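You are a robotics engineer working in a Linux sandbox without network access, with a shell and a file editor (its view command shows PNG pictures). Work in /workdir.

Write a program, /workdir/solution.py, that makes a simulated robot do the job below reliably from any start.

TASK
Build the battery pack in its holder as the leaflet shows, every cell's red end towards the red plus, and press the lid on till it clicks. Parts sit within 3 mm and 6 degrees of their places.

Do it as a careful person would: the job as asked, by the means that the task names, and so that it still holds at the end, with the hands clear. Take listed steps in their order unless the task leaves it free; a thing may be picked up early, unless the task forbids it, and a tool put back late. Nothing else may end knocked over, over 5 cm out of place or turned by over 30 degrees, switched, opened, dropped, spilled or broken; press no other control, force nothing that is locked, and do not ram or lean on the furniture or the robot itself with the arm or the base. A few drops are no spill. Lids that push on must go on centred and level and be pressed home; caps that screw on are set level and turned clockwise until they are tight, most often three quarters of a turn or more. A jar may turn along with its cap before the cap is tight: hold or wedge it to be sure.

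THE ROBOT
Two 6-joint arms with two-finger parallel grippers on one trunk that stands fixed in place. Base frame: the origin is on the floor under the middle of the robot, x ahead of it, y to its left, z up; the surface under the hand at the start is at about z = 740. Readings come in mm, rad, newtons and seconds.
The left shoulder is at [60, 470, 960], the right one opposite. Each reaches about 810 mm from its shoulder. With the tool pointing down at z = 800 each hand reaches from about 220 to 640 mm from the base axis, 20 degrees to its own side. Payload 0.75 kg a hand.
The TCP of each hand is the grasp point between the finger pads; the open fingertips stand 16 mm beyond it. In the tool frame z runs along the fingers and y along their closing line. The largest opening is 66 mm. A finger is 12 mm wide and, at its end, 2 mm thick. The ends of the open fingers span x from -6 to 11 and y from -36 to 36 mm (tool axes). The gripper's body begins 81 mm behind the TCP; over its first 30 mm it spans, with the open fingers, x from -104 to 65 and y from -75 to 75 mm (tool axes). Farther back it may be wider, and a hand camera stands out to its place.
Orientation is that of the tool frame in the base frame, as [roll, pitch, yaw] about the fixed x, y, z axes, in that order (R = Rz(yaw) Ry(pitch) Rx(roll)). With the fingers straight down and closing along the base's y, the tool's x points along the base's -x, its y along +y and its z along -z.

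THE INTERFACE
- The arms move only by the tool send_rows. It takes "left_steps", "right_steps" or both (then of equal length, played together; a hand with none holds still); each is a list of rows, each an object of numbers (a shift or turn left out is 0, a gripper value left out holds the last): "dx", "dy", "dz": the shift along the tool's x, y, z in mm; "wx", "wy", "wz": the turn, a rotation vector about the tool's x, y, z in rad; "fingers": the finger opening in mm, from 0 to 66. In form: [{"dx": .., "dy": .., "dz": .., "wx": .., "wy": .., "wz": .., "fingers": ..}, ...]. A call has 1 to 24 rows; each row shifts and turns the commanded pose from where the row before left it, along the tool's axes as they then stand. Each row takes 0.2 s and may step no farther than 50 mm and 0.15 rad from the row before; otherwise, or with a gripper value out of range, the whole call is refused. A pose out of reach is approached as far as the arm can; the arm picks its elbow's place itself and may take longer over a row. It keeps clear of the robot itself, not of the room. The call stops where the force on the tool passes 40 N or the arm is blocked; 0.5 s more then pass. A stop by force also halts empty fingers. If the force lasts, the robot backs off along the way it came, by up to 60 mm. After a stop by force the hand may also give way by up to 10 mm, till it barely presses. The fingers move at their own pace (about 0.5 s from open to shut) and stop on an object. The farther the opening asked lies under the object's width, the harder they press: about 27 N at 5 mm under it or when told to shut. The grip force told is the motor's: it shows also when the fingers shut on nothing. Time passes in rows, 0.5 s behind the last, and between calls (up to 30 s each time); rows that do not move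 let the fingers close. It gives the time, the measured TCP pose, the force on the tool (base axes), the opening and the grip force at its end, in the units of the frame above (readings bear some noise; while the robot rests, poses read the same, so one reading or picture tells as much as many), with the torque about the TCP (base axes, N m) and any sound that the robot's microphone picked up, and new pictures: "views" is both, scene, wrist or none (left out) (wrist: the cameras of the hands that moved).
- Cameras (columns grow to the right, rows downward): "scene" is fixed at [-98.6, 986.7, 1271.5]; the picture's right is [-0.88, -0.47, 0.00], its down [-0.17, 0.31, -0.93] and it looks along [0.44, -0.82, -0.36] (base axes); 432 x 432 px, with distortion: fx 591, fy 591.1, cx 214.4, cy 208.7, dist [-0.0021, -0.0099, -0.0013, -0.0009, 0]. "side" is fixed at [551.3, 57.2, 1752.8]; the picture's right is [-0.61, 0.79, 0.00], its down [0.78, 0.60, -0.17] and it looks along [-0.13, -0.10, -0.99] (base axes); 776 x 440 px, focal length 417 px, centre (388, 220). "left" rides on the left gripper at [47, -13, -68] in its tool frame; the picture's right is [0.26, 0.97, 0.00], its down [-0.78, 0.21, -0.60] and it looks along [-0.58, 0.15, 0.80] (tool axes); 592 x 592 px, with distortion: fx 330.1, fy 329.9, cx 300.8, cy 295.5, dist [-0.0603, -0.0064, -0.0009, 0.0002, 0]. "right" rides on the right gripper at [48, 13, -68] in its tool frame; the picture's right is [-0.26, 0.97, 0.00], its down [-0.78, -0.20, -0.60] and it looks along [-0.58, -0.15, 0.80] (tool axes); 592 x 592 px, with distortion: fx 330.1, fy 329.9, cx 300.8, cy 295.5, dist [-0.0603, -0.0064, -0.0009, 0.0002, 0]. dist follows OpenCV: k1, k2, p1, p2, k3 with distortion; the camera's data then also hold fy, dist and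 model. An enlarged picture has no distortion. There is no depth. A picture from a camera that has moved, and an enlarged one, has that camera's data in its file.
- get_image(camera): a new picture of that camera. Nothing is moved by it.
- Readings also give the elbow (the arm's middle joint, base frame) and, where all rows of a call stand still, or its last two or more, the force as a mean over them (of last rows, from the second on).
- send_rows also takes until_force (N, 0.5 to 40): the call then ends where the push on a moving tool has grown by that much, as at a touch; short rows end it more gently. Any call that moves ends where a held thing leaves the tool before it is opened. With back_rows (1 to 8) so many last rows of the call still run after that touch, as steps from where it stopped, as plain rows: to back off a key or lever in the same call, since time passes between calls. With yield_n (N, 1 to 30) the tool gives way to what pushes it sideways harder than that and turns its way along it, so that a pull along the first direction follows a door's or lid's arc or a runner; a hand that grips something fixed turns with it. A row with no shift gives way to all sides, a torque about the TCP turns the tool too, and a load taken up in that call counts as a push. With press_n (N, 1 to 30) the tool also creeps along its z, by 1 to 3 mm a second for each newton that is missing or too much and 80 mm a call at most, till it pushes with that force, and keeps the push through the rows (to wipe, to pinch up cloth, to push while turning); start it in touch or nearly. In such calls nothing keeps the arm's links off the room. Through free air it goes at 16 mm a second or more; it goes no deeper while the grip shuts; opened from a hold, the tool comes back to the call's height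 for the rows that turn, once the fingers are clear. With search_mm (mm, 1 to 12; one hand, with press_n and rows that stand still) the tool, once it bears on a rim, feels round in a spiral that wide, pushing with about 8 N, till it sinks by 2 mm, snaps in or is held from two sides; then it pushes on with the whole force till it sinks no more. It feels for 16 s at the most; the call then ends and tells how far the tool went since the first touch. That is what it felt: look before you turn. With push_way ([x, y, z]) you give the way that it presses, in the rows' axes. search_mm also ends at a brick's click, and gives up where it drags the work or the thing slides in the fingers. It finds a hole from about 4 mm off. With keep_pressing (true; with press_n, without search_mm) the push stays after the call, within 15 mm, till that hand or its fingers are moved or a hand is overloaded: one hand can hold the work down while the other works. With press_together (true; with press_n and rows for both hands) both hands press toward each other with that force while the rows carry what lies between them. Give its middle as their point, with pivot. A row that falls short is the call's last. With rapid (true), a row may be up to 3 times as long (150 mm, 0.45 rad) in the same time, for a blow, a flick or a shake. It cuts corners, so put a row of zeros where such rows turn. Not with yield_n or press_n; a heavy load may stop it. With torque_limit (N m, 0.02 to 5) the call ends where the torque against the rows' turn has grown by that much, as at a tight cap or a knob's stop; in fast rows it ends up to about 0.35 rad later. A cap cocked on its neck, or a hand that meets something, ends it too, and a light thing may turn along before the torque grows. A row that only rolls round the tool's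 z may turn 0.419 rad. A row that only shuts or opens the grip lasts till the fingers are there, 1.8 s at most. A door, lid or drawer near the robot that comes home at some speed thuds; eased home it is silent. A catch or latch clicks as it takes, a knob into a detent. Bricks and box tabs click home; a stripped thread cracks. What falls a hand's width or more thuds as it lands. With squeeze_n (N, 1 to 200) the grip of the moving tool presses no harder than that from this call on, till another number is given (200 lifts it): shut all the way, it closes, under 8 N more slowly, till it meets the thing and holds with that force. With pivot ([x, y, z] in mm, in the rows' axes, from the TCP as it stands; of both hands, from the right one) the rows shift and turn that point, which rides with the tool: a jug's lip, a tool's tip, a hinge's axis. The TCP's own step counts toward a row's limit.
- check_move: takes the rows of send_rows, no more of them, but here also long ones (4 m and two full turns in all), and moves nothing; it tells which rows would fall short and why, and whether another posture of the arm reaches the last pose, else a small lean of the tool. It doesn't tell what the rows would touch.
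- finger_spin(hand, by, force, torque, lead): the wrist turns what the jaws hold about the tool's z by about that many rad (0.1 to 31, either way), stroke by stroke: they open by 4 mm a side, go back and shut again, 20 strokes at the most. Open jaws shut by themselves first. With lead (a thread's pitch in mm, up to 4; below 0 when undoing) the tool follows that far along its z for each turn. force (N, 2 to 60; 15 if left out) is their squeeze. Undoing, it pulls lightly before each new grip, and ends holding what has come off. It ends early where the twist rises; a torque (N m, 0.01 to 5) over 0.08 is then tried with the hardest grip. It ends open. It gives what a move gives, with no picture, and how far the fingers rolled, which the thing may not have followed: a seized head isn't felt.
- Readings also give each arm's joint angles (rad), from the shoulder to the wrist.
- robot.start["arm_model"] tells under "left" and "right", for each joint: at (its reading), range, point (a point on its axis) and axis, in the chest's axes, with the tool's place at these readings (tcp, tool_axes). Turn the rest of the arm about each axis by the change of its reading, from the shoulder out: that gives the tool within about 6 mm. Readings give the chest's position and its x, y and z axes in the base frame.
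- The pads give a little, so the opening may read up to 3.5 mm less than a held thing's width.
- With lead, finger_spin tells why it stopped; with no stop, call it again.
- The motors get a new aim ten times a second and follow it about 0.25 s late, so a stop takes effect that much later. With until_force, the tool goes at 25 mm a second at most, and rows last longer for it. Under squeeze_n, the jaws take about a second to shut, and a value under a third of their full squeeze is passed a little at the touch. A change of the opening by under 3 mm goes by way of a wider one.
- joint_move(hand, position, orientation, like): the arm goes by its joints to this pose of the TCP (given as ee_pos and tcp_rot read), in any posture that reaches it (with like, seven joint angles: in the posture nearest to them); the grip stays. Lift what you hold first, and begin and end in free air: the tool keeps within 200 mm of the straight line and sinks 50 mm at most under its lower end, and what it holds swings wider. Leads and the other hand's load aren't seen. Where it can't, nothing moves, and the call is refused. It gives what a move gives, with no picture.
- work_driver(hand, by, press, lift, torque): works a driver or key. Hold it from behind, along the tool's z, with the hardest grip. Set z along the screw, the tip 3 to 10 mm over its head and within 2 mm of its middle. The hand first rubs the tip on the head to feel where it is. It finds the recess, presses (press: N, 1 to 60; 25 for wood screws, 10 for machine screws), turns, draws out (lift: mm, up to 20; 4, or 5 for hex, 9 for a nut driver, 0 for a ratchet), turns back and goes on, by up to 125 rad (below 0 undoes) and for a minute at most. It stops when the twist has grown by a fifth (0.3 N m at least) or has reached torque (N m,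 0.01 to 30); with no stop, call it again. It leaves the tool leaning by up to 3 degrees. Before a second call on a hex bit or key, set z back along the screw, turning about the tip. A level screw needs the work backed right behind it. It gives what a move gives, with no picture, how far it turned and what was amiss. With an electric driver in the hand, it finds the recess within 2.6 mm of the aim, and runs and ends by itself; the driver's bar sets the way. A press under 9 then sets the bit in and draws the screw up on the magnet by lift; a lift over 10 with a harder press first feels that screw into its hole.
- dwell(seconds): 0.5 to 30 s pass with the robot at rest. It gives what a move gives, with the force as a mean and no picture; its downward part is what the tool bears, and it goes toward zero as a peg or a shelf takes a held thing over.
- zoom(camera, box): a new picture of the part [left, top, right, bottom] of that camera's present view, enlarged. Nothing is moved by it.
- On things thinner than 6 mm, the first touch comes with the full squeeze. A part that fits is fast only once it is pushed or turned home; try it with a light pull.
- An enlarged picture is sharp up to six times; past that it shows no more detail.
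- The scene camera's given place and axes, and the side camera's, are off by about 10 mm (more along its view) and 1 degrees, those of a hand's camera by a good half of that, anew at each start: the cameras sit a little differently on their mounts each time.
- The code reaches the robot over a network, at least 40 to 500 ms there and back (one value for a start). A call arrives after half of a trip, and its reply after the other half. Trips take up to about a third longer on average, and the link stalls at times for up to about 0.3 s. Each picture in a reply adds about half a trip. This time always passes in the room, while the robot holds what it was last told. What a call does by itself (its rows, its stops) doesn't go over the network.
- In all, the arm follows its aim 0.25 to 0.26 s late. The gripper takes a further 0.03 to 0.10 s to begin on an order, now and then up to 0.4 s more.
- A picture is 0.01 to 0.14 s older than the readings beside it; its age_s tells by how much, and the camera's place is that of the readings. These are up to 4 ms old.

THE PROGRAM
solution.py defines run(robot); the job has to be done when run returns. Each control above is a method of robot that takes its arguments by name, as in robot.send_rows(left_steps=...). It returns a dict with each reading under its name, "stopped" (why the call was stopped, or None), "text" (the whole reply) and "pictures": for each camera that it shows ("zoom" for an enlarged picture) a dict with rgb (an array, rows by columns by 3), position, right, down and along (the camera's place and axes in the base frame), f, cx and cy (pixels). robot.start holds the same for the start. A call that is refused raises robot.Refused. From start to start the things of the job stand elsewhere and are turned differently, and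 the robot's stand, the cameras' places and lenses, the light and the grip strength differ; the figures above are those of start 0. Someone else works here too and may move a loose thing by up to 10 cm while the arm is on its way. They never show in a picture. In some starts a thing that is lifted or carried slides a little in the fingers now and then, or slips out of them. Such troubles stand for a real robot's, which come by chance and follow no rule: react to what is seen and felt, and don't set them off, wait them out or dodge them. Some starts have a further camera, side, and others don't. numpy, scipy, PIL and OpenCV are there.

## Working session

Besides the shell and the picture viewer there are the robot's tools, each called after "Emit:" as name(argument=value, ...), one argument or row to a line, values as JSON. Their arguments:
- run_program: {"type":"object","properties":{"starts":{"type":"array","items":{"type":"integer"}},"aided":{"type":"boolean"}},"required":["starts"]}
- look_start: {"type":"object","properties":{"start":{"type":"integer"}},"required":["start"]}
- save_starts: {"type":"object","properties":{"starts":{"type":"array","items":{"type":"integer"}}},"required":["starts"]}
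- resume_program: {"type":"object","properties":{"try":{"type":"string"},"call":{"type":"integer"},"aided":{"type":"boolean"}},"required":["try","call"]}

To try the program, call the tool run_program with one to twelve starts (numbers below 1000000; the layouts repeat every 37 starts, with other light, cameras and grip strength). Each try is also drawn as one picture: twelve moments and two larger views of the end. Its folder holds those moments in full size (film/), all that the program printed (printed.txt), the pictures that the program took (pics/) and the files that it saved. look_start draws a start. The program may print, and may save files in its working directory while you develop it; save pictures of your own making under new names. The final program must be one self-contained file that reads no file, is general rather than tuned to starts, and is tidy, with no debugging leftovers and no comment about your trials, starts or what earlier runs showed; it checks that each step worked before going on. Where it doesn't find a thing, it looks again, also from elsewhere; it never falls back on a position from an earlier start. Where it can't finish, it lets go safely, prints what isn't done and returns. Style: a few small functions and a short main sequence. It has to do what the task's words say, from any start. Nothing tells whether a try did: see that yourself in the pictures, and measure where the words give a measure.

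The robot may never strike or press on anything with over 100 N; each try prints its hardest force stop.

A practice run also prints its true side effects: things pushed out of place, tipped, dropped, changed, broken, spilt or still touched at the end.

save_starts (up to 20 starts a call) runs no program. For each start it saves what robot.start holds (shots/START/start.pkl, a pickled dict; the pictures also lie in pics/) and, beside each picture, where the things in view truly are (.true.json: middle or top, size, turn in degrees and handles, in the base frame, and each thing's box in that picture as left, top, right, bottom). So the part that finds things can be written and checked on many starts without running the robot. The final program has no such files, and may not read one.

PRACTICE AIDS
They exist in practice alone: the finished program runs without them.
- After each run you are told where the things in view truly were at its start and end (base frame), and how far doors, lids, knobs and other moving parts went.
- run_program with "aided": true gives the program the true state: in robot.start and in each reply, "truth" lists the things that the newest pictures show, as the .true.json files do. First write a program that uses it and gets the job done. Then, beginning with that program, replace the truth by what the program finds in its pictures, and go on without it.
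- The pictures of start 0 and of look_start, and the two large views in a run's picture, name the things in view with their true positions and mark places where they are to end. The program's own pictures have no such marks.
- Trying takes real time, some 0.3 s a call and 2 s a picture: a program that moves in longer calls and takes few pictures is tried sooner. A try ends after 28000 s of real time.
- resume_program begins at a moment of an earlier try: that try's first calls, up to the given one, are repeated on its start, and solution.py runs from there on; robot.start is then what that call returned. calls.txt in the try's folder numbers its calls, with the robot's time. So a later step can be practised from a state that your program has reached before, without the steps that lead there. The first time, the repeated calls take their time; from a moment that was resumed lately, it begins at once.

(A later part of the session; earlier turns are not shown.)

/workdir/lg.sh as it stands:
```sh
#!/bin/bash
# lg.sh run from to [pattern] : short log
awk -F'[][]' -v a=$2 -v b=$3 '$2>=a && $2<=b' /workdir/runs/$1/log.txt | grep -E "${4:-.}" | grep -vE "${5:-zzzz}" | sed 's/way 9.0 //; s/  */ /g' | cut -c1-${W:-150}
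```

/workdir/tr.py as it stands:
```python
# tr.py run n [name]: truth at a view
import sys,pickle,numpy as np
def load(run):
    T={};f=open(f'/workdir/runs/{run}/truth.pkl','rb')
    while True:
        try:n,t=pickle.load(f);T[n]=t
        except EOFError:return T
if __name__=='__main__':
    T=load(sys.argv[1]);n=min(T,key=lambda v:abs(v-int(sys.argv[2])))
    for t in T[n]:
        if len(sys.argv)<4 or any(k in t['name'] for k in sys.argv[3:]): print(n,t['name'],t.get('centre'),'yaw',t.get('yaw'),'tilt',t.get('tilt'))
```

Emit:
run_program(
  starts=[186,187,190,194,195,209,210,211,213,217,218,221],
  aided=true,
)

```text
start 186: the program ran to its end; ended at 2978 s after 2101 calls; force stops 0; side effects: bp cell on the floor; picture: runs/032_start186/film.png
truly, at the start (base frame, mm): grey pack shell middle [418.0, 48.0, 746.0], turned 78.0 degrees; nickel contact plate middle [517.0, 360.0, 755.0], turned -90.0 degrees; nickel contact plate middle [517.0, 320.0, 755.0], turned -90.0 degrees; nickel contact plate middle [517.0, 280.0, 755.0], turned -90.0 degrees; nickel contact plate middle [517.0, 240.0, 755.0], turned -90.0 degrees; green guard board middle [572.0, 300.0, 755.0], turned -90.0 degrees; blue pack connector middle [449.0, 340.0, 749.0], turned -56.0 degrees; white thermal cutout middle [468.0, 191.0, 748.0], turned 153.0 degrees; lithium cell middle [514.0, -187.0, 755.0], turned -92.0 degrees; lithium cell middle [511.0, -271.0, 755.0], turned 88.0 degrees; lithium cell middle [552.0, -188.0, 755.0], turned -92.0 degrees; lithium cell middle [549.0, -272.0, 755.0], turned -92.0 degrees; lithium cell middle [590.0, -190.0, 755.0], turned 88.0 degrees; lithium cell middle [587.0, -274.0, 755.0], turned -92.0 degrees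; lithium cell middle [628.0, -191.0, 755.0], turned 88.0 degrees; lithium cell middle [625.0, -275.0, 755.0], turned -92.0 degrees
truly, at the end (base frame, mm): grey pack shell middle [559.0, 40.0, 754.0], turned -90.0 degrees; nickel contact plate middle [545.0, -64.0, 760.0], turned -90.0 degrees; nickel contact plate middle [544.0, 5.0, 760.0], turned -91.0 degrees; nickel contact plate middle [545.0, 74.0, 760.0], turned -90.0 degrees; nickel contact plate middle [545.0, 143.0, 760.0], turned -90.0 degrees; green guard board middle [589.0, 79.0, 760.0], turned -90.0 degrees; blue pack connector middle [589.0, -7.0, 760.0], turned 90.0 degrees; white thermal cutout middle [588.0, -48.0, 759.0], turned -90.0 degrees; lithium cell middle [837.0, -340.0, 9.0], turned 136.0 degrees; lithium cell middle [523.0, -30.0, 760.0], turned -90.0 degrees; lithium cell middle [567.0, -30.0, 760.0], turned -90.0 degrees; lithium cell middle [566.0, 109.0, 760.0], turned -90.0 degrees; lithium cell middle [545.0, -29.0, 760.0], turned -90.0 degrees; lithium cell middle [545.0, 109.0, 760.0], turned -90.0 degrees; lithium cell middle [523.0, 109.0, 760.0], turned -90.0 degrees; lithium cell middle [545.0, 40.0, 760.0], turned -90.0 degrees
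Trying again: the cell is not in the hand
Trying again: the fingers closed on more than the cell
Trying again: the fingers closed on more than the cell
Trying again: the cell is no longer where it was
Trying again: the cell is not in the hand
Trying again: the fingers did not get down
Trying again: the fingers closed on more than the cell
Trying again: the fingers did not get down
Trying again: the cell is not in the hand
Trying again: the fingers closed on more than the cell
Trying again: the fingers closed on more than the cell
Trying again: the fingers did not get down
Trying again: the cell is no longer where it was
Trying again: the cell is not in the hand
Trying again: the cell has moved
Trying again: the fingers did not get down
Trying again: the cell is no longer where it was
seated 18 calls 2101

start 187: the program ran to its end; ended at 1924 s after 1239 calls; force stops 1, the hardest at 40 N; side effects: none; picture: runs/032_start187/film.png
truly, at the start (base frame, mm): grey pack shell middle [405.0, 79.0, 746.0], turned -97.0 degrees; nickel contact plate middle [487.0, 361.0, 755.0], turned -84.0 degrees; nickel contact plate middle [491.0, 322.0, 755.0], turned -84.0 degrees; nickel contact plate middle [496.0, 282.0, 755.0], turned -84.0 degrees; nickel contact plate middle [500.0, 242.0, 755.0], turned -84.0 degrees; green guard board middle [548.0, 308.0, 755.0], turned -84.0 degrees; blue pack connector middle [391.0, 323.0, 749.0], turned 59.0 degrees; white thermal cutout middle [648.0, 54.0, 748.0], turned 107.0 degrees; lithium cell middle [446.0, -173.0, 755.0], turned -88.0 degrees; lithium cell middle [449.0, -257.0, 755.0], turned 92.0 degrees; lithium cell middle [484.0, -172.0, 755.0], turned -88.0 degrees; lithium cell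 middle [487.0, -256.0, 755.0], turned -88.0 degrees; lithium cell middle [522.0, -171.0, 755.0], turned 92.0 degrees; lithium cell middle [525.0, -255.0, 755.0], turned -88.0 degrees; lithium cell middle [560.0, -170.0, 755.0], turned 92.0 degrees; lithium cell middle [563.0, -254.0, 755.0], turned -88.0 degrees
truly, at the end (base frame, mm): grey pack shell middle [559.0, 40.0, 754.0], turned -90.0 degrees; nickel contact plate middle [545.0, -64.0, 760.0], turned -90.0 degrees; nickel contact plate middle [545.0, 5.0, 760.0], turned -90.0 degrees; nickel contact plate middle [545.0, 74.0, 760.0], turned -90.0 degrees; nickel contact plate middle [545.0, 143.0, 760.0], turned -90.0 degrees; green guard board middle [588.0, 80.0, 760.0], turned -90.0 degrees; blue pack connector middle [589.0, -7.0, 760.0], turned 90.0 degrees; white thermal cutout middle [589.0, -48.0, 759.0], turned 90.0 degrees; lithium cell middle [544.0, 108.0, 760.0], turned -90.0 degrees; lithium cell middle [567.0, 109.0, 760.0], turned -90.0 degrees; lithium cell middle [567.0, 40.0, 760.0], turned -90.0 degrees; lithium cell middle [545.0, 39.0, 760.0], turned -90.0 degrees; lithium cell middle [544.0, -30.0, 760.0], turned -90.0 degrees; lithium cell middle [522.0, 108.0, 760.0], turned -90.0 degrees; lithium cell middle [522.0, -29.0, 760.0], turned -90.0 degrees; lithium cell middle [522.0, 39.0, 760.0], turned -90.0 degrees
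Trying again: the fingers did not get down
Trying again: the cell is not in the hand
seated 18 calls 1239

start 190: the program ran to its end; ended at 1935 s after 1440 calls; force stops 0; side effects: none; picture: runs/032_start190/film.png
truly, at the start (base frame, mm): grey pack shell middle [407.0, 34.0, 746.0], turned -112.0 degrees; nickel contact plate middle [459.0, 353.0, 755.0], turned -76.0 degrees; nickel contact plate middle [468.0, 314.0, 755.0], turned -76.0 degrees; nickel contact plate middle [477.0, 275.0, 755.0], turned -76.0 degrees; nickel contact plate middle [487.0, 236.0, 755.0], turned -76.0 degrees; green guard board middle [526.0, 308.0, 755.0], turned -76.0 degrees; blue pack connector middle [634.0, 71.0, 749.0], turned 80.0 degrees; white thermal cutout middle [391.0, 238.0, 748.0], turned -66.0 degrees; lithium cell middle [485.0, -177.0, 755.0], turned -89.0 degrees; lithium cell middle [486.0, -261.0, 755.0], turned 91.0 degrees; lithium cell middle [523.0, -177.0, 755.0], turned -89.0 degrees; lithium cell middle [524.0, -261.0, 755.0], turned -89.0 degrees; lithium cell middle [561.0, -176.0, 755.0], turned 91.0 degrees; lithium cell middle [562.0, -260.0, 755.0], turned -89.0 degrees; lithium cell middle [599.0, -175.0, 755.0], turned 91.0 degrees; lithium cell middle [600.0, -259.0, 755.0], turned -89.0 degrees
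truly, at the end (base frame, mm): grey pack shell middle [558.0, 40.0, 754.0], turned -90.0 degrees; nickel contact plate middle [544.0, -64.0, 760.0], turned -90.0 degrees; nickel contact plate middle [544.0, 6.0, 760.0], turned -91.0 degrees; nickel contact plate middle [544.0, 75.0, 760.0], turned -90.0 degrees; nickel contact plate middle [544.0, 144.0, 760.0], turned -90.0 degrees; green guard board middle [588.0, 80.0, 760.0], turned -90.0 degrees; blue pack connector middle [588.0, -6.0, 760.0], turned 90.0 degrees; white thermal cutout middle [588.0, -48.0, 759.0], turned 90.0 degrees; lithium cell middle [565.0, 39.0, 760.0], turned -90.0 degrees; lithium cell middle [544.0, 109.0, 760.0], turned -90.0 degrees; lithium cell middle [566.0, -30.0, 760.0], turned -90.0 degrees; lithium cell middle [194.0, 48.0, 55.0], turned -77.0 degrees; lithium cell middle [544.0, -30.0, 760.0], turned -90.0 degrees; lithium cell middle [542.0, -209.0, 755.0], turned -89.0 degrees; lithium cell middle [522.0, 109.0, 760.0], turned -90.0 degrees; lithium cell middle [543.0, 41.0, 760.0], turned -90.0 degrees
Trying again: the cell is not in the hand
Trying again: the fingers closed on more than the cell
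Trying again: the cell is not in the hand
Trying again: the fingers closed on more than the cell
Trying again: the fingers closed on more than the cell
Trying again: the fingers closed on more than the cell
Trying again: no cell was found within reach
Trying again: the cell is not in the hand
Trying again: the cell is not in the hand
Trying again: the cell is not in the hand
Trying again: the cell has moved
Trying again: no cell was found within reach
Traceback (most recent call last):
  File "solution.py", line 1828, in run
    install(world, kind, base, local)
    ~~~~~~~^^^^^^^^^^^^^^^^^^^^^^^^^^
  File "solution.py", line 1659, in install
    raise Trouble(f"a {kind} could not be put in")
<run_path>.Trouble: a cell could not be put in

seated 16 calls 1440

start 194: the program ran to its end; ended at 1492 s after 1043 calls; force stops 0; side effects: none; picture: runs/032_start194/film.png
truly, at the start (base frame, mm): grey pack shell middle [302.0, -63.0, 746.0], turned -85.0 degrees; nickel contact plate middle [358.0, 247.0, 755.0], turned -84.0 degrees; nickel contact plate middle [363.0, 207.0, 755.0], turned -84.0 degrees; nickel contact plate middle [367.0, 167.0, 755.0], turned -84.0 degrees; nickel contact plate middle [371.0, 128.0, 755.0], turned -84.0 degrees; green guard board middle [419.0, 193.0, 755.0], turned -84.0 degrees; blue pack connector middle [496.0, 141.0, 749.0], turned -88.0 degrees; white thermal cutout middle [272.0, 285.0, 748.0], turned 64.0 degrees; lithium cell middle [334.0, -243.0, 755.0], turned -105.0 degrees; lithium cell middle [313.0, -324.0, 755.0], turned 75.0 degrees; lithium cell middle [371.0, -253.0, 755.0], turned -105.0 degrees; lithium cell middle [349.0, -334.0, 755.0], turned -105.0 degrees; lithium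 cell middle [408.0, -263.0, 755.0], turned 75.0 degrees; lithium cell middle [386.0, -344.0, 755.0], turned -105.0 degrees; lithium cell middle [445.0, -272.0, 755.0], turned 75.0 degrees; lithium cell middle [423.0, -354.0, 755.0], turned -105.0 degrees
truly, at the end (base frame, mm): grey pack shell middle [459.0, -59.0, 754.0], turned -90.0 degrees; nickel contact plate middle [445.0, -163.0, 760.0], turned -90.0 degrees; nickel contact plate middle [445.0, -94.0, 760.0], turned -90.0 degrees; nickel contact plate middle [445.0, 44.0, 760.0], turned -90.0 degrees; nickel contact plate middle [445.0, -25.0, 760.0], turned -90.0 degrees; green guard board middle [489.0, -19.0, 760.0], turned -90.0 degrees; blue pack connector middle [489.0, -106.0, 760.0], turned -90.0 degrees; white thermal cutout middle [489.0, -147.0, 759.0], turned 90.0 degrees; lithium cell middle [422.0, 10.0, 760.0], turned -90.0 degrees; lithium cell middle [467.0, 10.0, 760.0], turned -90.0 degrees; lithium cell middle [467.0, -128.0, 760.0], turned -90.0 degrees; lithium cell middle [423.0, -128.0, 760.0], turned -90.0 degrees; lithium cell middle [466.0, -59.0, 760.0], turned -89.0 degrees; lithium cell middle [423.0, -59.0, 760.0], turned -90.0 degrees; lithium cell middle [445.0, 10.0, 760.0], turned -90.0 degrees; lithium cell middle [445.0, -128.0, 760.0], turned -90.0 degrees
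seated 18 calls 1043

start 195: the program ran to its end; ended at 1584 s after 902 calls; force stops 2, the hardest at 43 N; side effects: none; picture: runs/032_start195/film.png
truly, at the start (base frame, mm): grey pack shell middle [304.0, 13.0, 746.0], turned -98.0 degrees; nickel contact plate middle [397.0, 302.0, 755.0], turned -96.0 degrees; nickel contact plate middle [393.0, 262.0, 755.0], turned -96.0 degrees; nickel contact plate middle [388.0, 222.0, 755.0], turned -96.0 degrees; nickel contact plate middle [384.0, 183.0, 755.0], turned -96.0 degrees; green guard board middle [445.0, 236.0, 755.0], turned -96.0 degrees; blue pack connector middle [509.0, 307.0, 749.0], turned -103.0 degrees; white thermal cutout middle [300.0, 163.0, 748.0], turned 25.0 degrees; lithium cell middle [353.0, -204.0, 755.0], turned -95.0 degrees; lithium cell middle [345.0, -288.0, 755.0], turned 85.0 degrees; lithium cell middle [390.0, -208.0, 755.0], turned -95.0 degrees; lithium cell middle [383.0, -291.0, 755.0], turned -95.0 degrees; lithium cell middle [428.0, -211.0, 755.0], turned 85.0 degrees; lithium cell middle [420.0, -295.0, 755.0], turned -95.0 degrees; lithium cell middle [466.0, -215.0, 755.0], turned 85.0 degrees; lithium cell middle [458.0, -298.0, 755.0], turned -95.0 degrees
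truly, at the end (base frame, mm): grey pack shell middle [459.0, -10.0, 754.0], turned -90.0 degrees; nickel contact plate middle [444.0, -114.0, 760.0], turned -90.0 degrees; nickel contact plate middle [445.0, -45.0, 760.0], turned -90.0 degrees; nickel contact plate middle [444.0, 24.0, 760.0], turned -90.0 degrees; nickel contact plate middle [445.0, 93.0, 760.0], turned -90.0 degrees; green guard board middle [489.0, 30.0, 760.0], turned -90.0 degrees; blue pack connector middle [488.0, -57.0, 760.0], turned -90.0 degrees; white thermal cutout middle [488.0, -99.0, 759.0], turned 92.0 degrees; lithium cell middle [467.0, -79.0, 760.0], turned -90.0 degrees; lithium cell middle [467.0, 59.0, 760.0], turned -90.0 degrees; lithium cell middle [467.0, -11.0, 760.0], turned -90.0 degrees; lithium cell middle [423.0, -80.0, 760.0], turned -90.0 degrees; lithium cell middle [445.0, 58.0, 760.0], turned -90.0 degrees; lithium cell middle [423.0, -10.0, 760.0], turned -90.0 degrees; lithium cell middle [445.0, -79.0, 760.0], turned -90.0 degrees; lithium cell middle [422.0, 58.0, 760.0], turned -90.0 degrees
seated 18 calls 902

start 209: the program ran to its end; ended at 1362 s after 957 calls; force stops 1, the hardest at 42 N; side effects: none; picture: runs/032_start209/film.png
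truly, at the start (base frame, mm): grey pack shell middle [301.0, -97.0, 746.0], turned -90.0 degrees; nickel contact plate middle [318.0, 210.0, 755.0], turned -103.0 degrees; nickel contact plate middle [309.0, 171.0, 755.0], turned -103.0 degrees; nickel contact plate middle [300.0, 132.0, 755.0], turned -103.0 degrees; nickel contact plate middle [290.0, 93.0, 755.0], turned -103.0 degrees; green guard board middle [358.0, 139.0, 755.0], turned -103.0 degrees; blue pack connector middle [477.0, 63.0, 749.0], turned -175.0 degrees; white thermal cutout middle [438.0, 67.0, 748.0], turned 101.0 degrees; lithium cell middle [375.0, -330.0, 755.0], turned -83.0 degrees; lithium cell middle [385.0, -413.0, 755.0], turned 97.0 degrees; lithium cell middle [413.0, -325.0, 755.0], turned -83.0 degrees; lithium cell middle [423.0, -409.0, 755.0], turned -83.0 degrees; lithium cell middle [451.0, -321.0, 755.0], turned 97.0 degrees; lithium cell middle [461.0, -404.0, 755.0], turned -83.0 degrees; lithium cell middle [489.0, -317.0, 755.0], turned 97.0 degrees; lithium cell middle [498.0, -400.0, 755.0], turned -83.0 degrees
truly, at the end (base frame, mm): grey pack shell middle [459.0, -111.0, 754.0], turned -90.0 degrees; nickel contact plate middle [445.0, -76.0, 760.0], turned -90.0 degrees; nickel contact plate middle [445.0, -7.0, 760.0], turned -90.0 degrees; nickel contact plate middle [445.0, -145.0, 760.0], turned -90.0 degrees; green guard board middle [489.0, -70.0, 760.0], turned -90.0 degrees; blue pack connector middle [489.0, -156.0, 760.0], turned -90.0 degrees; white thermal cutout middle [489.0, -199.0, 759.0], turned 90.0 degrees; lithium cell middle [422.0, -41.0, 760.0], turned -90.0 degrees; lithium cell middle [467.0, -41.0, 760.0], turned -90.0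 degrees; lithium cell middle [445.0, -110.0, 760.0], turned -90.0 degrees; lithium cell middle [423.0, -179.0, 760.0], turned -90.0 degrees; lithium cell middle [467.0, -110.0, 760.0], turned -90.0 degrees; lithium cell middle [467.0, -179.0, 760.0], turned -90.0 degrees; lithium cell middle [444.0, -41.0, 760.0], turned -90.0 degrees; lithium cell middle [445.0, -180.0, 760.0], turned -90.0 degrees; lithium cell middle [422.0, -110.0, 760.0], turned -90.0 degrees
seated 18 calls 957

start 210: the program ran to its end; ended at 1446 s after 1021 calls; force stops 0; side effects: none; picture: runs/032_start210/film.png
truly, at the start (base frame, mm): grey pack shell middle [350.0, -46.0, 746.0], turned -91.0 degrees; nickel contact plate middle [457.0, 259.0, 755.0], turned -89.0 degrees; nickel contact plate middle [458.0, 219.0, 755.0], turned -89.0 degrees; nickel contact plate middle [458.0, 179.0, 755.0], turned -89.0 degrees; nickel contact plate middle [458.0, 139.0, 755.0], turned -89.0 degrees; green guard board middle [513.0, 199.0, 755.0], turned -89.0 degrees; blue pack connector middle [381.0, 131.0, 749.0], turned -163.0 degrees; white thermal cutout middle [552.0, 199.0, 748.0], turned 89.0 degrees; lithium cell middle [389.0, -254.0, 755.0], turned -98.0 degrees; lithium cell middle [377.0, -337.0, 755.0], turned 82.0 degrees; lithium cell middle [426.0, -259.0, 755.0], turned -98.0 degrees; lithium cell middle [414.0, -342.0, 755.0], turned -98.0 degrees; lithium cell middle [464.0, -265.0, 755.0], turned 82.0 degrees; lithium cell middle [452.0, -348.0, 755.0], turned -98.0 degrees; lithium cell middle [502.0, -270.0, 755.0], turned 82.0 degrees; lithium cell middle [489.0, -353.0, 755.0], turned -98.0 degrees
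truly, at the end (base frame, mm): grey pack shell middle [509.0, -59.0, 754.0], turned -90.0 degrees; nickel contact plate middle [494.0, -94.0, 760.0], turned -89.0 degrees; nickel contact plate middle [494.0, -25.0, 760.0], turned -89.0 degrees; nickel contact plate middle [495.0, -163.0, 760.0], turned -90.0 degrees; nickel contact plate middle [495.0, 45.0, 760.0], turned -90.0 degrees; green guard board middle [539.0, -20.0, 760.0], turned -90.0 degrees; blue pack connector middle [539.0, -105.0, 760.0], turned -90.0 degrees; white thermal cutout middle [539.0, -147.0, 759.0], turned 91.0 degrees; lithium cell middle [495.0, 11.0, 760.0], turned -90.0 degrees; lithium cell middle [517.0, 10.0, 760.0], turned -90.0 degrees; lithium cell middle [517.0, -58.0, 760.0], turned -90.0 degrees; lithium cell middle [472.0, -129.0, 760.0], turned -90.0 degrees; lithium cell middle [517.0, -128.0, 760.0], turned -90.0 degrees; lithium cell middle [473.0, -60.0, 760.0], turned -90.0 degrees; lithium cell middle [494.0, -129.0, 760.0], turned -90.0 degrees; lithium cell middle [473.0, 10.0, 760.0], turned -90.0 degrees
Trying again: the lid is no longer where it was
seated 18 calls 1021

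start 211: the program ran to its end; ended at 2265 s after 1422 calls; force stops 0; side effects: none; picture: runs/032_start211/film.png
truly, at the start (base frame, mm): grey pack shell middle [303.0, 140.0, 746.0], turned -83.0 degrees; nickel contact plate middle [442.0, 321.0, 755.0], turned -84.0 degrees; nickel contact plate middle [446.0, 281.0, 755.0], turned -84.0 degrees; nickel contact plate middle [450.0, 242.0, 755.0], turned -84.0 degrees; nickel contact plate middle [454.0, 202.0, 755.0], turned -84.0 degrees; green guard board middle [503.0, 267.0, 755.0], turned -84.0 degrees; blue pack connector middle [354.0, 284.0, 749.0], turned -174.0 degrees; white thermal cutout middle [434.0, 143.0, 748.0], turned -71.0 degrees; lithium cell middle [319.0, -246.0, 755.0], turned -89.0 degrees; lithium cell middle [320.0, -330.0, 755.0], turned 91.0 degrees; lithium cell middle [357.0, -245.0, 755.0], turned -89.0 degrees; lithium cell middle [358.0, -329.0, 755.0], turned -89.0 degrees; lithium cell middle [395.0, -244.0, 755.0], turned 91.0 degrees; lithium cell middle [396.0, -328.0, 755.0], turned -89.0 degrees; lithium cell middle [433.0, -243.0, 755.0], turned 91.0 degrees; lithium cell middle [434.0, -327.0, 755.0], turned -89.0 degrees
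truly, at the end (base frame, mm): grey pack shell middle [548.0, -15.0, 754.0], turned -91.0 degrees; nickel contact plate middle [451.0, -111.0, 757.0], turned -94.0 degrees; nickel contact plate middle [445.0, -45.0, 757.0], turned -92.0 degrees; nickel contact plate middle [452.0, 36.0, 749.0], turned -112.0 degrees; nickel contact plate middle [448.0, 96.0, 754.0], turned -90.0 degrees; green guard board middle [516.0, 28.0, 762.0], turned -91.0 degrees; blue pack connector middle [354.0, 284.0, 749.0], turned -174.0 degrees; white thermal cutout middle [434.0, 143.0, 748.0], turned -71.0 degrees; lithium cell middle [319.0, -246.0, 755.0], turned -89.0 degrees; lithium cell middle [320.0, -330.0, 755.0], turned 91.0 degrees; lithium cell middle [357.0, -245.0, 755.0], turned -89.0 degrees; lithium cell middle [358.0, -329.0, 755.0], turned -89.0 degrees; lithium cell middle [395.0, -244.0, 755.0], turned 91.0 degrees; lithium cell middle [396.0, -328.0, 755.0], turned -89.0 degrees; lithium cell middle [433.0, -243.0, 755.0], turned 91.0 degrees; lithium cell middle [434.0, -327.0, 755.0], turned -89.0 degrees
Trying again: no board was found within reach
Trying again: no board was found within reach
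Trying again: no board was found within reach
Traceback (most recent call last):
  File "solution.py", line 1828, in run
    install(world, kind, base, local)
    ~~~~~~~^^^^^^^^^^^^^^^^^^^^^^^^^^
  File "solution.py", line 1659, in install
    raise Trouble(f"a {kind} could not be put in")
<run_path>.Trouble: a board could not be put in

seated 5 calls 1422

start 213: the program ran to its end; ended at 1572 s after 996 calls; force stops 0; side effects: none; picture: runs/032_start213/film.png
truly, at the start (base frame, mm): grey pack shell middle [298.0, -102.0, 746.0], turned -89.0 degrees; nickel contact plate middle [403.0, 247.0, 755.0], turned -88.0 degrees; nickel contact plate middle [405.0, 207.0, 755.0], turned -88.0 degrees; nickel contact plate middle [407.0, 167.0, 755.0], turned -88.0 degrees; nickel contact plate middle [409.0, 127.0, 755.0], turned -88.0 degrees; green guard board middle [461.0, 190.0, 755.0], turned -88.0 degrees; blue pack connector middle [283.0, 69.0, 749.0], turned -178.0 degrees; white thermal cutout middle [279.0, 158.0, 748.0], turned -124.0 degrees; lithium cell middle [391.0, -282.0, 755.0], turned -83.0 degrees; lithium cell middle [402.0, -366.0, 755.0], turned 97.0 degrees; lithium cell middle [429.0, -277.0, 755.0], turned -83.0 degrees; lithium cell middle [440.0, -361.0, 755.0], turned -83.0 degrees; lithium cell middle [466.0, -273.0, 755.0], turned 97.0 degrees; lithium cell middle [477.0, -356.0, 755.0], turned -83.0 degrees; lithium cell middle [504.0, -268.0, 755.0], turned 97.0 degrees; lithium cell middle [515.0, -351.0, 755.0], turned -83.0 degrees
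truly, at the end (base frame, mm): grey pack shell middle [459.0, -59.0, 754.0], turned -90.0 degrees; nickel contact plate middle [445.0, -94.0, 760.0], turned -89.0 degrees; nickel contact plate middle [445.0, -163.0, 760.0], turned -90.0 degrees; nickel contact plate middle [445.0, 44.0, 760.0], turned -90.0 degrees; green guard board middle [489.0, -19.0, 760.0], turned -90.0 degrees; blue pack connector middle [489.0, -106.0, 760.0], turned 89.0 degrees; lithium cell middle [422.0, -129.0, 760.0], turned -90.0 degrees; lithium cell middle [467.0, 10.0, 760.0], turned -90.0 degrees; lithium cell middle [445.0, -59.0, 760.0], turned -90.0 degrees; lithium cell middle [422.0, -60.0, 760.0], turned -90.0 degrees; lithium cell middle [467.0, -59.0, 760.0], turned -90.0 degrees; lithium cell middle [467.0, -128.0, 760.0], turned -90.0 degrees; lithium cell middle [445.0, 9.0, 760.0], turned -90.0 degrees; lithium cell middle [445.0, -128.0, 760.0], turned -90.0 degrees; lithium cell middle [422.0, 10.0, 760.0], turned -90.0 degrees; black pack lid middle [455.0, -59.0, 769.0], turned -90.0 degrees
seated 18 calls 996

start 217: the program ran to its end; ended at 1813 s after 1324 calls; force stops 3, the hardest at 40 N; side effects: none; picture: runs/032_start217/film.png
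truly, at the start (base frame, mm): grey pack shell middle [364.0, -95.0, 746.0], turned -90.0 degrees; nickel contact plate middle [486.0, 230.0, 755.0], turned -93.0 degrees; nickel contact plate middle [484.0, 190.0, 755.0], turned -93.0 degrees; nickel contact plate middle [481.0, 150.0, 755.0], turned -93.0 degrees; nickel contact plate middle [479.0, 110.0, 755.0], turned -93.0 degrees; green guard board middle [538.0, 167.0, 755.0], turned -93.0 degrees; blue pack connector middle [381.0, 94.0, 749.0], turned 169.0 degrees; white thermal cutout middle [341.0, 58.0, 748.0], turned -93.0 degrees; lithium cell middle [345.0, -292.0, 755.0], turned -100.0 degrees; lithium cell middle [331.0, -375.0, 755.0], turned 80.0 degrees; lithium cell middle [383.0, -299.0, 755.0], turned -100.0 degrees; lithium cell middle [369.0, -382.0, 755.0], turned -100.0 degrees; lithium cell middle [420.0, -305.0, 755.0], turned 80.0 degrees; lithium cell middle [406.0, -388.0, 755.0], turned -99.0 degrees; lithium cell middle [458.0, -311.0, 755.0], turned 80.0 degrees; lithium cell middle [444.0, -394.0, 755.0], turned -99.0 degrees
truly, at the end (base frame, mm): grey pack shell middle [509.0, -110.0, 754.0], turned -90.0 degrees; nickel contact plate middle [495.0, -75.0, 760.0], turned -90.0 degrees; nickel contact plate middle [495.0, -144.0, 760.0], turned -90.0 degrees; nickel contact plate middle [494.0, -213.0, 760.0], turned -90.0 degrees; nickel contact plate middle [494.0, -6.0, 760.0], turned -90.0 degrees; green guard board middle [539.0, -69.0, 760.0], turned -90.0 degrees; blue pack connector middle [539.0, -155.0, 760.0], turned 90.0 degrees; lithium cell middle [473.0, -40.0, 760.0], turned -90.0 degrees; lithium cell middle [517.0, -40.0, 760.0], turned -90.0 degrees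; lithium cell middle [495.0, -178.0, 760.0], turned -90.0 degrees; lithium cell middle [473.0, -178.0, 760.0], turned -90.0 degrees; lithium cell middle [517.0, -109.0, 760.0], turned -90.0 degrees; lithium cell middle [472.0, -109.0, 760.0], turned -90.0 degrees; lithium cell middle [516.0, -178.0, 760.0], turned -90.0 degrees; lithium cell middle [495.0, -109.0, 760.0], turned -90.0 degrees; lithium cell middle [495.0, -41.0, 760.0], turned -90.0 degrees
Trying again: the lid is no longer where it was
seated 18 calls 1324

start 218: the program ran to its end; ended at 1587 s after 1123 calls; force stops 0; side effects: none; picture: runs/032_start218/film.png
truly, at the start (base frame, mm): grey pack shell middle [409.0, -61.0, 746.0], turned -114.0 degrees; nickel contact plate middle [549.0, 278.0, 755.0], turned -95.0 degrees; nickel contact plate middle [546.0, 238.0, 755.0], turned -95.0 degrees; nickel contact plate middle [542.0, 198.0, 755.0], turned -95.0 degrees; nickel contact plate middle [538.0, 158.0, 755.0], turned -95.0 degrees; green guard board middle [598.0, 213.0, 755.0], turned -95.0 degrees; blue pack connector middle [440.0, 249.0, 749.0], turned -8.0 degrees; white thermal cutout middle [357.0, 99.0, 748.0], turned 50.0 degrees; lithium cell middle [407.0, -266.0, 755.0], turned -89.0 degrees; lithium cell middle [408.0, -350.0, 755.0], turned 91.0 degrees; lithium cell middle [445.0, -266.0, 755.0], turned -89.0 degrees; lithium cell middle [446.0, -350.0, 755.0], turned -89.0 degrees; lithium cell middle [483.0, -265.0, 755.0], turned 91.0 degrees; lithium cell middle [484.0, -349.0, 755.0], turned -89.0 degrees; lithium cell middle [521.0, -265.0, 755.0], turned 91.0 degrees; lithium cell middle [522.0, -349.0, 755.0], turned -89.0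 degrees
truly, at the end (base frame, mm): grey pack shell middle [558.0, -60.0, 754.0], turned -90.0 degrees; nickel contact plate middle [544.0, -94.0, 760.0], turned -90.0 degrees; nickel contact plate middle [544.0, -163.0, 760.0], turned -90.0 degrees; nickel contact plate middle [544.0, -25.0, 760.0], turned -90.0 degrees; nickel contact plate middle [543.0, 44.0, 760.0], turned -90.0 degrees; green guard board middle [588.0, -20.0, 760.0], turned -90.0 degrees; blue pack connector middle [588.0, -106.0, 760.0], turned 90.0 degrees; lithium cell middle [544.0, -128.0, 760.0], turned -90.0 degrees; lithium cell middle [566.0, 10.0, 760.0], turned -90.0 degrees; lithium cell middle [565.0, -128.0, 760.0], turned -90.0 degrees; lithium cell middle [521.0, -129.0, 760.0], turned -90.0 degrees; lithium cell middle [566.0, -59.0, 760.0], turned -90.0 degrees; lithium cell middle [522.0, 10.0, 760.0], turned -90.0 degrees; lithium cell middle [543.0, 10.0, 760.0], turned -90.0 degrees; lithium cell middle [522.0, -59.0, 760.0], turned -90.0 degrees; lithium cell middle [544.0, -59.0, 760.0], turned -90.0 degrees
seated 18 calls 1123

start 221: the program ran to its end; ended at 1308 s after 922 calls; force stops 0; side effects: none; picture: runs/032_start221/film.png
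truly, at the start (base frame, mm): grey pack shell middle [298.0, 10.0, 746.0], turned -93.0 degrees; nickel contact plate middle [365.0, 362.0, 755.0], turned -78.0 degrees; nickel contact plate middle [373.0, 323.0, 755.0], turned -78.0 degrees; nickel contact plate middle [382.0, 284.0, 755.0], turned -78.0 degrees; nickel contact plate middle [390.0, 245.0, 755.0], turned -78.0 degrees; green guard board middle [431.0, 315.0, 755.0], turned -78.0 degrees; blue pack connector middle [265.0, 316.0, 749.0], turned 7.0 degrees; white thermal cutout middle [270.0, 207.0, 748.0], turned -166.0 degrees; lithium cell middle [310.0, -181.0, 755.0], turned -88.0 degrees; lithium cell middle [314.0, -265.0, 755.0], turned 92.0 degrees; lithium cell middle [348.0, -180.0, 755.0], turned -88.0 degrees; lithium cell middle [352.0, -264.0, 755.0], turned -88.0 degrees; lithium cell middle [386.0, -178.0, 755.0], turned 92.0 degrees; lithium cell middle [390.0, -262.0, 755.0], turned -87.0 degrees; lithium cell middle [424.0, -176.0, 755.0], turned 92.0 degrees; lithium cell middle [428.0, -260.0, 755.0], turned -87.0 degrees
truly, at the end (base frame, mm): grey pack shell middle [459.0, 40.0, 754.0], turned -90.0 degrees; nickel contact plate middle [444.0, -64.0, 760.0], turned -90.0 degrees; nickel contact plate middle [445.0, 5.0, 760.0], turned -88.0 degrees; nickel contact plate middle [444.0, 74.0, 760.0], turned -90.0 degrees; nickel contact plate middle [445.0, 143.0, 760.0], turned -90.0 degrees; green guard board middle [489.0, 79.0, 760.0], turned -90.0 degrees; white thermal cutout middle [489.0, -48.0, 759.0], turned -90.0 degrees; lithium cell middle [466.0, 109.0, 760.0], turned -90.0 degrees; lithium cell middle [466.0, 40.0, 760.0], turned -90.0 degrees; lithium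 cell middle [445.0, -30.0, 760.0], turned -90.0 degrees; lithium cell middle [422.0, -30.0, 760.0], turned -90.0 degrees; lithium cell middle [467.0, -29.0, 760.0], turned -90.0 degrees; lithium cell middle [423.0, 109.0, 760.0], turned -90.0 degrees; lithium cell middle [444.0, 109.0, 760.0], turned -90.0 degrees; lithium cell middle [422.0, 39.0, 760.0], turned -90.0 degrees; lithium cell middle [445.0, 40.0, 760.0], turned -90.0 degrees
Trying again: the shell is no longer where it was
seated 18 calls 922
```

```bash
cd /workdir; python st.py 032 700 | grep -E 'start(186|187|190|211|217)'; W=150 ./lg.sh 032_start211 95 200 'PLAN|SETBACK|down|rest|LOST|(see|NOT) (shell|holder)|shifted' | cut -c1-130 | head -50; for n in 107 113 125 140 146 165 180 200; do python tr.py 032_start211 $n shell; done
```

```text
start186  [139]shelL>:t [171]shelL:+ [208]platL:aaa+ [273]platL:a+ [316]platL:+ [352]platL>:t [382]platR:aaa+ [452]boarL:+ [493]connL:aa+x+++ [594]cutoL>:t [624]cutoR:+ [662]cellR>:t [696]cellL:a+ [747]cellR>:t [782]cellL:FLS(thud, thud)?*5L [914]cellR>:t?*5L [1062]cellL:+?*5L [1124]cellL:S?*5L [1163]cellL:S [1184]cellL:LS [1195]cellR:xx+ [1268]cellL:FLS [1298]cellL:S [1321]cellL:S [1340]cellL:S [1364]cellR>:FLS [1391]cellR>:t [1424]cellL:+ [1467]cellL:S [1487]cellL:S [1507]cellL:S [1531]cellR>:t [1564]cellR:+ [1608]cellR>:t [1642]cellR:+ [1687]cellR>:t [1720]cellL:+ [1762]cellR:+ [1799]cellL:LS [1819]cellL:FLS [1852]cellL:S [1859]cellL:a+ [1910]INSPLL [1948]cellL:S [1971]cellL:LS [1981]cellL:ax+ [20
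start187  [105]shelL:+ [140]platL:+ [178]platL:+ [215]platL:+ [248]platL>:t [280]platR:+ [321]boarL:xa+ [379]connL:a+??? [439]cutoL>:S [464]cutoL>:t [490]cutoR:+ [530]cellR>:t [564]cellL:+ [608]cellR>:t [642]cellL:+ [685]cellR:a+ [735]cellR>:t [767]cellL:+ [808]cellR>:t [841]cellL:+ [879]cellR:a+ [930]cellR>:LSF [952]cellR>:t [984]cellL:+ [1025]cellR>:t [1060]cellL:+ [1100]cellR:a+ [1149]INSP [1162]lidL:xax+F
start190  [133]shelL:+ [171]platL:ax+ [228]platL:+ [262]platL:a+ [302]platL>:t [335]platR:+ [375]boarL:+ [410]connL>:t [442]connR:x+ [490]cutoL>:t [523]cutoR:+ [563]cellR>:t [596]cellL:xx+ [662]cellR>:t [697]cellL:+ [735]cellR:x+ [786]cellR>:t [817]cellL:FLS?*5L [861]cellL:S [883]cellL:+ [921]cellR>:FLS [951]cellL:S [973]cellL:S [991]cellL:S [1013]cellR>:t [1048]cellR:+ [1089]cellR>:t [1122]cellR:aa+ [1177]cellR>:t [1215]cellL:+ [1253]cellR>:t [1287]cellL:x+ [1339]cellL:LLS [1348]cellL:FLS [1373]cellL:LS [1396]cellL:FLS [1429]cellL:S [1436]cellL:LLS !<run_path>.Trouble: a cell could not be put in
start211  [157]shelR:a+ [198]platL:x*5+?*4 [322]platL:x*8t [460]platL:x*4axxxt [594]platL:xa+?*4 [670]platL:x*6+?? [773]platL>:t [804]platR:+?? [851]boarL:x*4+?*5L [946]boarL:+?*5L*14S?*5L*14S?*5L*14S?*5L !<run_path>.Trouble: a board could not be put in
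start217  [130]shelR:+ [168]platL:ax+ [238]platL>:t [270]platR:+ [311]platL>:t [344]platR:+ [383]platL>:t [420]platR:+ [459]boarL:+ [500]connR:x*8t [631]connR:+ [666]cutoR:+ [701]cellR:+ [738]cellR:+ [775]cellR:+ [816]cellR:+ [855]cellR:a+ [902]cellR:+ [941]cellR:a+ [987]cellR:+ [1024]cellR:+ [1062]INSP [1070]lidL:HL [1092]lidL:HL [1113]lidL:x*4axx+FFFtL [1259]lidR:LS [1278]lidR:+(snap)
[157] PLAN shell 7.54 right at (279.1 135.4 739.1 | -0.2 -0.0 -83.0) grip (20.4 -9.5 21.1 | -9.0 27.7 -4.2) direct True
[162] see shell 0.36/453 (278.9 136.6 741.4 | -0.3 0.2 -83.0) [-1.13 -0.03 2.33 -0.13 0.2 0.02]
[172] NOT shell 0.28/260 (275.5 134.4 771.7 | -7.2 0.2 -83.4) [ 0.1 0.76 -0.14 1.51 0.34 -0.44]
[175] NOT shell 0.31/257 (454.6 -10.9 770.4 | 1.2 0.6 -90.9) [ 0.15 0.76 -0.42 1.6 0.96 -0.54]
[178] NOT shell 0.34/257 (459.0 -9.9 765.2 | 2.1 1.0 -90.8) [ 0.14 0.85 -0.39 2.18 0.77 -0.56]
[186] NOT shell 0.22/255 (454.0 -10.5 764.7 | -0.1 -0.3 -90.1) [-1.17 -0.61 1.3 -0.03 -0.28 0.01]
[192] down 6.1 [-1.24 2.97 -4.03 0.08 -0.08 -0.03]
[198] see holder 0.63/168 (456.2 -9.8 740.0 | 0.1 -0.2 -90.2) [ 0.16 0.14 0.26 0.06 -0.18 -0.08]
[198] see shell 0.42/478 (459.3 -8.9 747.9 | -0.9 -0.1 -90.1) [-0.67 2.96 0.14 -0.88 -0.13 -0.03]
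[198] rest shell True [-0.67 2.96 0.14 -0.88 -0.13 -0.03]
[198] see shell 0.42/478 (459.3 -8.9 747.9 | -0.9 -0.1 -90.1) [-0.67 2.96 0.14 -0.88 -0.13 -0.03]
[198] PLAN plate 0.34 left at (455.3 201.2 755.0 | -0.0 -0.0 5.5) grip (-7.1 0.0 18.3 | 0.0 14.0 180.0) direct True
107 grey pack shell [303.0, 140.0, 746.0] yaw -83.0 tilt 0
114 grey pack shell [303.0, 140.0, 746.0] yaw -83.0 tilt 0
124 grey pack shell [303.0, 140.0, 746.0] yaw -83.0 tilt 0
140 grey pack shell [303.0, 140.0, 746.0] yaw -83.0 tilt 0
146 grey pack shell [303.0, 140.0, 746.0] yaw -83.0 tilt 0
162 grey pack shell [303.0, 140.0, 746.0] yaw -83.0 tilt 0
178 grey pack shell [483.0, -10.0, 777.0] yaw -90.0 tilt 9
198 grey pack shell [484.0, -9.0, 758.0] yaw -90.0 tilt 5
```

```bash
cd /workdir && W=150 ./lg.sh 032_start190 400 1440 'PLAN|SETBACK|LOST cell|grasp|reach|TEXT' | cut -c1-150 | head -90
```

```text
[410] PLAN connector 20.89 left at (639.6 71.1 749.0 | 0.0 -0.1 -100.3) grip (-1.7 -11.9 11.6 | 7.3 34.8 -85.8) direct False
[424] reach [-0.17 -1.13 1.18]
[425] grasp connector 29.5 (-0.0 -11.0 13.6 | 0.0 34.8 -90.0) was (-0.5 -11.0 13.5 | 7.1 34.6 -85.8)
[442] PLAN connector 7.04 right at (451.3 25.1 749.3 | -0.8 -0.6 -99.7) grip (11.9 0.0 16.4 | 0.0 35.0 0.0) direct True
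[457] reach [ 0.26 0.21 -0.32]
[458] grasp connector 16.6 (11.4 0.0 16.2 | 0.0 34.5 0.0) was (11.4 0.2 16.2 | -0.0 34.5 0.3)
[490] PLAN cutout 11.04 left at (396.0 238.0 748.5 | -0.0 -0.0 -66.3) grip (8.8 0.0 17.9 | 0.0 21.0 0.0) direct False
[503] reach [ 0.44 -0.69 0.97]
[504] grasp cutout 8.6 (8.9 0.0 17.6 | 0.0 20.9 0.0) was (8.9 -0.6 17.6 | 0.3 20.9 -0.4)
[523] PLAN cutout 5.69 right at (400.8 1.1 748.5 | 0.4 0.0 100.0) grip (-12.9 0.0 16.4 | 0.0 35.0 180.0) direct True
[536] reach [ 0.32 -0.4 1.16]
[537] grasp cutout 8.6 (-13.7 0.0 16.9 | 0.0 34.9 180.0) was (-13.7 -0.6 16.9 | 0.6 34.9 -179.9)
[563] PLAN cell 7.79 right at (491.4 -261.0 755.0 | -0.0 0.0 90.5) grip (8.8 0.0 11.8 | 0.0 21.0 0.0) direct False
[576] reach [ 0.27 -0.18 -0.2 ]
[577] grasp cell 16.9 (9.3 0.0 10.9 | 0.0 20.7 0.0) was (9.3 -1.1 10.9 | -0.4 20.7 -0.2)
[596] PLAN cell 2.06 left at (400.3 -1.1 749.4 | 0.0 0.6 -100.0) grip (-11.9 0.0 10.3 | 0.0 35.0 180.0) direct True
[610] reach [-0.17 0.12 1.06]
[611] grasp cell 16.9 (-12.1 0.0 11.4 | 0.0 34.7 180.0) was (-12.1 0.2 11.4 | -0.5 34.7 179.6)
[662] PLAN cell 10.1 right at (490.6 -177.1 755.1 | -0.0 0.1 -89.3) grip (7.1 0.0 12.2 | 0.0 14.0 0.0) direct False
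[679] reach [-0.4 -0.82 -0.28]
[680] grasp cell 16.9 (7.9 0.0 11.7 | 0.0 14.1 0.0) was (7.9 -0.5 11.7 | 0.1 14.1 0.3)
[697] PLAN cell 4.54 left at (402.9 -21.9 749.3 | 0.0 0.6 -99.8) grip (-21.2 0.0 9.3 | 0.0 42.0 180.0) direct True
[714] reach [ 0.08 -0.05 0.42]
[715] grasp cell 16.9 (-21.1 0.0 8.9 | 0.0 41.9 180.0) was (-21.1 -0.1 8.9 | -0.1 41.9 -179.9)
[735] PLAN cell 8.95 right at (528.8 -176.5 755.1 | 0.0 0.1 -89.2) grip (0.8 0.0 11.8 | 0.0 21.0 0.0) direct True
[749] reach [-1.39 -0.11 1.09]
[750] grasp cell 16.9 (0.8 0.0 12.7 | 0.0 20.8 0.0) was (0.8 -1.0 12.7 | -0.6 20.8 -0.2)
[786] PLAN cell 9.1 right at (529.7 -260.8 755.0 | 0.0 0.0 -89.5) grip (5.2 0.0 12.3 | 0.0 7.0 0.0) direct False
[798] reach [-0.54 0.25 -0.18]
[799] grasp cell 16.9 (4.7 0.0 11.9 | 0.0 7.0 0.0) was (4.7 -0.2 11.9 | 0.4 7.0 0.2)
[817] PLAN cell 3.39 left at (402.3 -50.7 749.2 | 0.0 0.3 -79.9) grip (-10.4 0.0 11.2 | 0.0 28.0 180.0) direct True
[833] reach [ 0.32 -0.36 0.78]
[834] grasp cell 16.9 (-9.9 0.0 11.7 | 0.0 28.4 180.0) was (-9.9 0.3 11.7 | -0.3 28.4 179.6)
[839] TEXT ['heard: thud', 'stopped in row 13 (left hand): the held thing left the tool; the commanded pose is now the measured one']
[839] LOST cell (548.2 105.3 802.6 | 7.2 -0.3 -90.2)
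[839] SETBACK the cell is not in the hand
[858] LOST cell (550.4 109.7 760.1 | -0.5 0.0 -90.1)
[861] PLAN cell 3.75 left at (570.0 111.1 768.9 | 0.2 -1.0 -90.4) grip (-11.9 0.0 10.3 | 0.0 35.0 180.0) direct True
[878] reach [-0.33 -0.96 -1.04]
[880] SETBACK the fingers closed on more than the cell
[883] PLAN cell 5.3 left at (572.1 110.6 764.1 | 0.3 -0.6 -90.0) grip (-7.1 -1.7 12.0 | -8.2 13.9 178.0) direct True
[895] reach [0.29 0.37 0.49]
[896] grasp cell 16.9 (-5.9 0.0 15.0 | 0.0 14.0 180.0) was (-5.9 -1.5 14.8 | -7.9 13.9 178.0)
[921] PLAN cell 9.84 right at (567.8 -260.1 755.0 | 0.0 0.0 -89.3) grip (5.2 0.0 12.3 | 0.0 7.0 0.0) direct False
[936] reach [-0.44 0.22 0.47]
[937] grasp cell 16.9 (5.9 0.0 13.0 | 0.0 6.5 0.0) was (5.9 0.2 13.0 | -0.8 6.5 0.3)
[942] TEXT ['stopped in row 8 (right hand): the held thing left the tool; the commanded pose is now the measured one']
[942] LOST cell (470.3 -114.5 806.1 | 0.4 -0.8 -96.8)
[942] SETBACK the cell is not in the hand
[951] PLAN cell 5.17 left at (566.6 37.9 769.8 | 0.8 -0.5 -90.4) grip (-19.9 -1.4 10.2 | -9.7 34.6 174.4) direct True
[968] reach [-0.42 -0.34 -0.82]
[970] SETBACK the fingers closed on more than the cell
[973] PLAN cell 9.68 left at (570.7 41.5 763.1 | 0.6 1.4 -89.9) grip (-14.5 -2.0 14.0 | 9.7 -34.6 -5.6) direct True
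[986] reach [ 0.36 -0.04 0.44]
[988] SETBACK the fingers closed on more than the cell
[991] PLAN cell 10.82 left at (570.6 42.0 761.9 | 1.0 1.4 -89.8) grip (-8.8 -3.2 11.3 | -17.1 20.2 174.0) direct True
[1008] reach [-0.3 -0.14 -1.31]
[1010] SETBACK the fingers closed on more than the cell
[1013] PLAN cell 14.49 right at (606.0 -260.1 755.0 | -0.0 0.0 -87.6) grip (5.2 -1.7 12.2 | 8.1 6.9 1.0) direct False
[1030] reach [0.63 0.57 1.09]
[1031] grasp cell 16.9 (4.7 0.0 13.1 | 0.0 7.1 0.0) was (4.7 -1.3 13.0 | 8.4 7.1 0.6)
[1048] PLAN cell 8.16 right at (397.1 -76.0 749.4 | 0.1 0.6 -79.8) grip (19.9 0.0 10.3 | 0.0 35.0 0.0) direct True
[1060] reach [ 0.31 0.11 -0.12]
[1061] grasp cell 16.9 (19.3 0.0 10.6 | 0.0 35.0 0.0) was (19.3 1.5 10.6 | 0.1 35.0 0.0)
[1089] PLAN cell 10.5 right at (566.7 -175.7 755.0 | 0.0 0.0 90.5) grip (-7.1 0.0 12.2 | 0.0 14.0 180.0) direct False
[1103] reach [-1.22 -0.39 0.15]
[1104] grasp cell 16.9 (-6.8 0.0 11.6 | 0.0 14.0 180.0) was (-6.8 0.9 11.6 | 0.5 14.0 -179.8)
[1122] PLAN cell 3.46 right at (403.1 -73.7 749.0 | -0.1 0.9 -59.9) grip (11.9 0.0 10.3 | 0.0 35.0 0.0) direct True
[1135] reach [-0.06 -0.35 -1.59]
[1136] grasp cell 16.9 (12.0 0.0 8.9 | 0.0 35.0 0.0) was (12.0 0.2 8.9 | -0.2 35.0 -0.1)
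[1177] PLAN cell 11.78 right at (604.7 -175.4 755.0 | -0.0 0.0 90.4) grip (-7.1 1.7 12.0 | 8.2 13.9 -178.0) direct False
[1190] reach [-0.26 0.02 0.3 ]
[1191] grasp cell 16.9 (-7.0 0.0 12.0 | 0.0 14.2 180.0) was (-7.0 2.2 11.8 | 8.2 14.1 -178.0)
[1215] PLAN cell 3.27 left at (404.9 -75.0 749.1 | 0.0 1.4 -80.5) grip (-10.4 0.0 11.2 | 0.0 28.0 180.0) direct True
[1228] reach [1.11 0.7 1.05]
[1229] grasp cell 16.9 (-10.2 0.0 12.5 | 0.0 28.4 180.0) was (-10.2 2.5 12.5 | -0.5 28.4 179.6)
[1253] PLAN cell 13.48 right at (642.5 -175.1 755.0 | 0.0 0.0 -89.4) grip (0.8 -3.2 11.3 | 17.1 20.2 6.0) direct False
[1267] reach [0.58 0.06 0.37]
[1268] grasp cell 17.3 (0.4 0.0 12.1 | 0.0 21.5 0.0) was (0.4 -2.1 11.5 | 17.5 20.6 6.0)
[1287] PLAN cell 2.72 left at (402.0 0.2 749.4 | 0.1 0.5 -99.9) grip (-10.4 0.0 11.2 | 0.0 28.0 180.0) direct True
[1305] reach [-0.47 0.72 -0.37]
[1306] grasp cell 16.9 (-11.0 0.0 10.8 | 0.0 28.2 180.0) was (-11.0 -0.5 10.8 | -0.9 28.2 179.3)
[1339] PLAN cell inf left at (572.1 40.4 761.2 | 1.0 1.1 -89.7) grip (-25.9 0.0 13.0 | 0.0 -49.0 0.0) direct True
[1339] LOST cell (572.1 40.4 761.2 | 1.0 1.1 -89.7)
[1339] SETBACK no cell was found within reach
[1348] PLAN cell 16.48 left at (569.5 39.1 771.6 | 1.1 0.1 -90.3) grip (-21.2 0.0 9.3 | 0.0 42.0 180.0) direct True
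[1364] reach [0.74 0.6 0.28]
[1365] grasp cell 15.1 (-21.5 0.0 9.3 | 0.0 42.4 180.0) was (-21.5 -0.3 9.3 | 0.2 42.4 -179.9)
[1366] TEXT ['stopped in row 4 (left hand): the held thing left the tool; the commanded pose is now the measured one']
[1367] LOST cell (572.1 42.0 809.4 | 1.4 2.2 -90.4)
```

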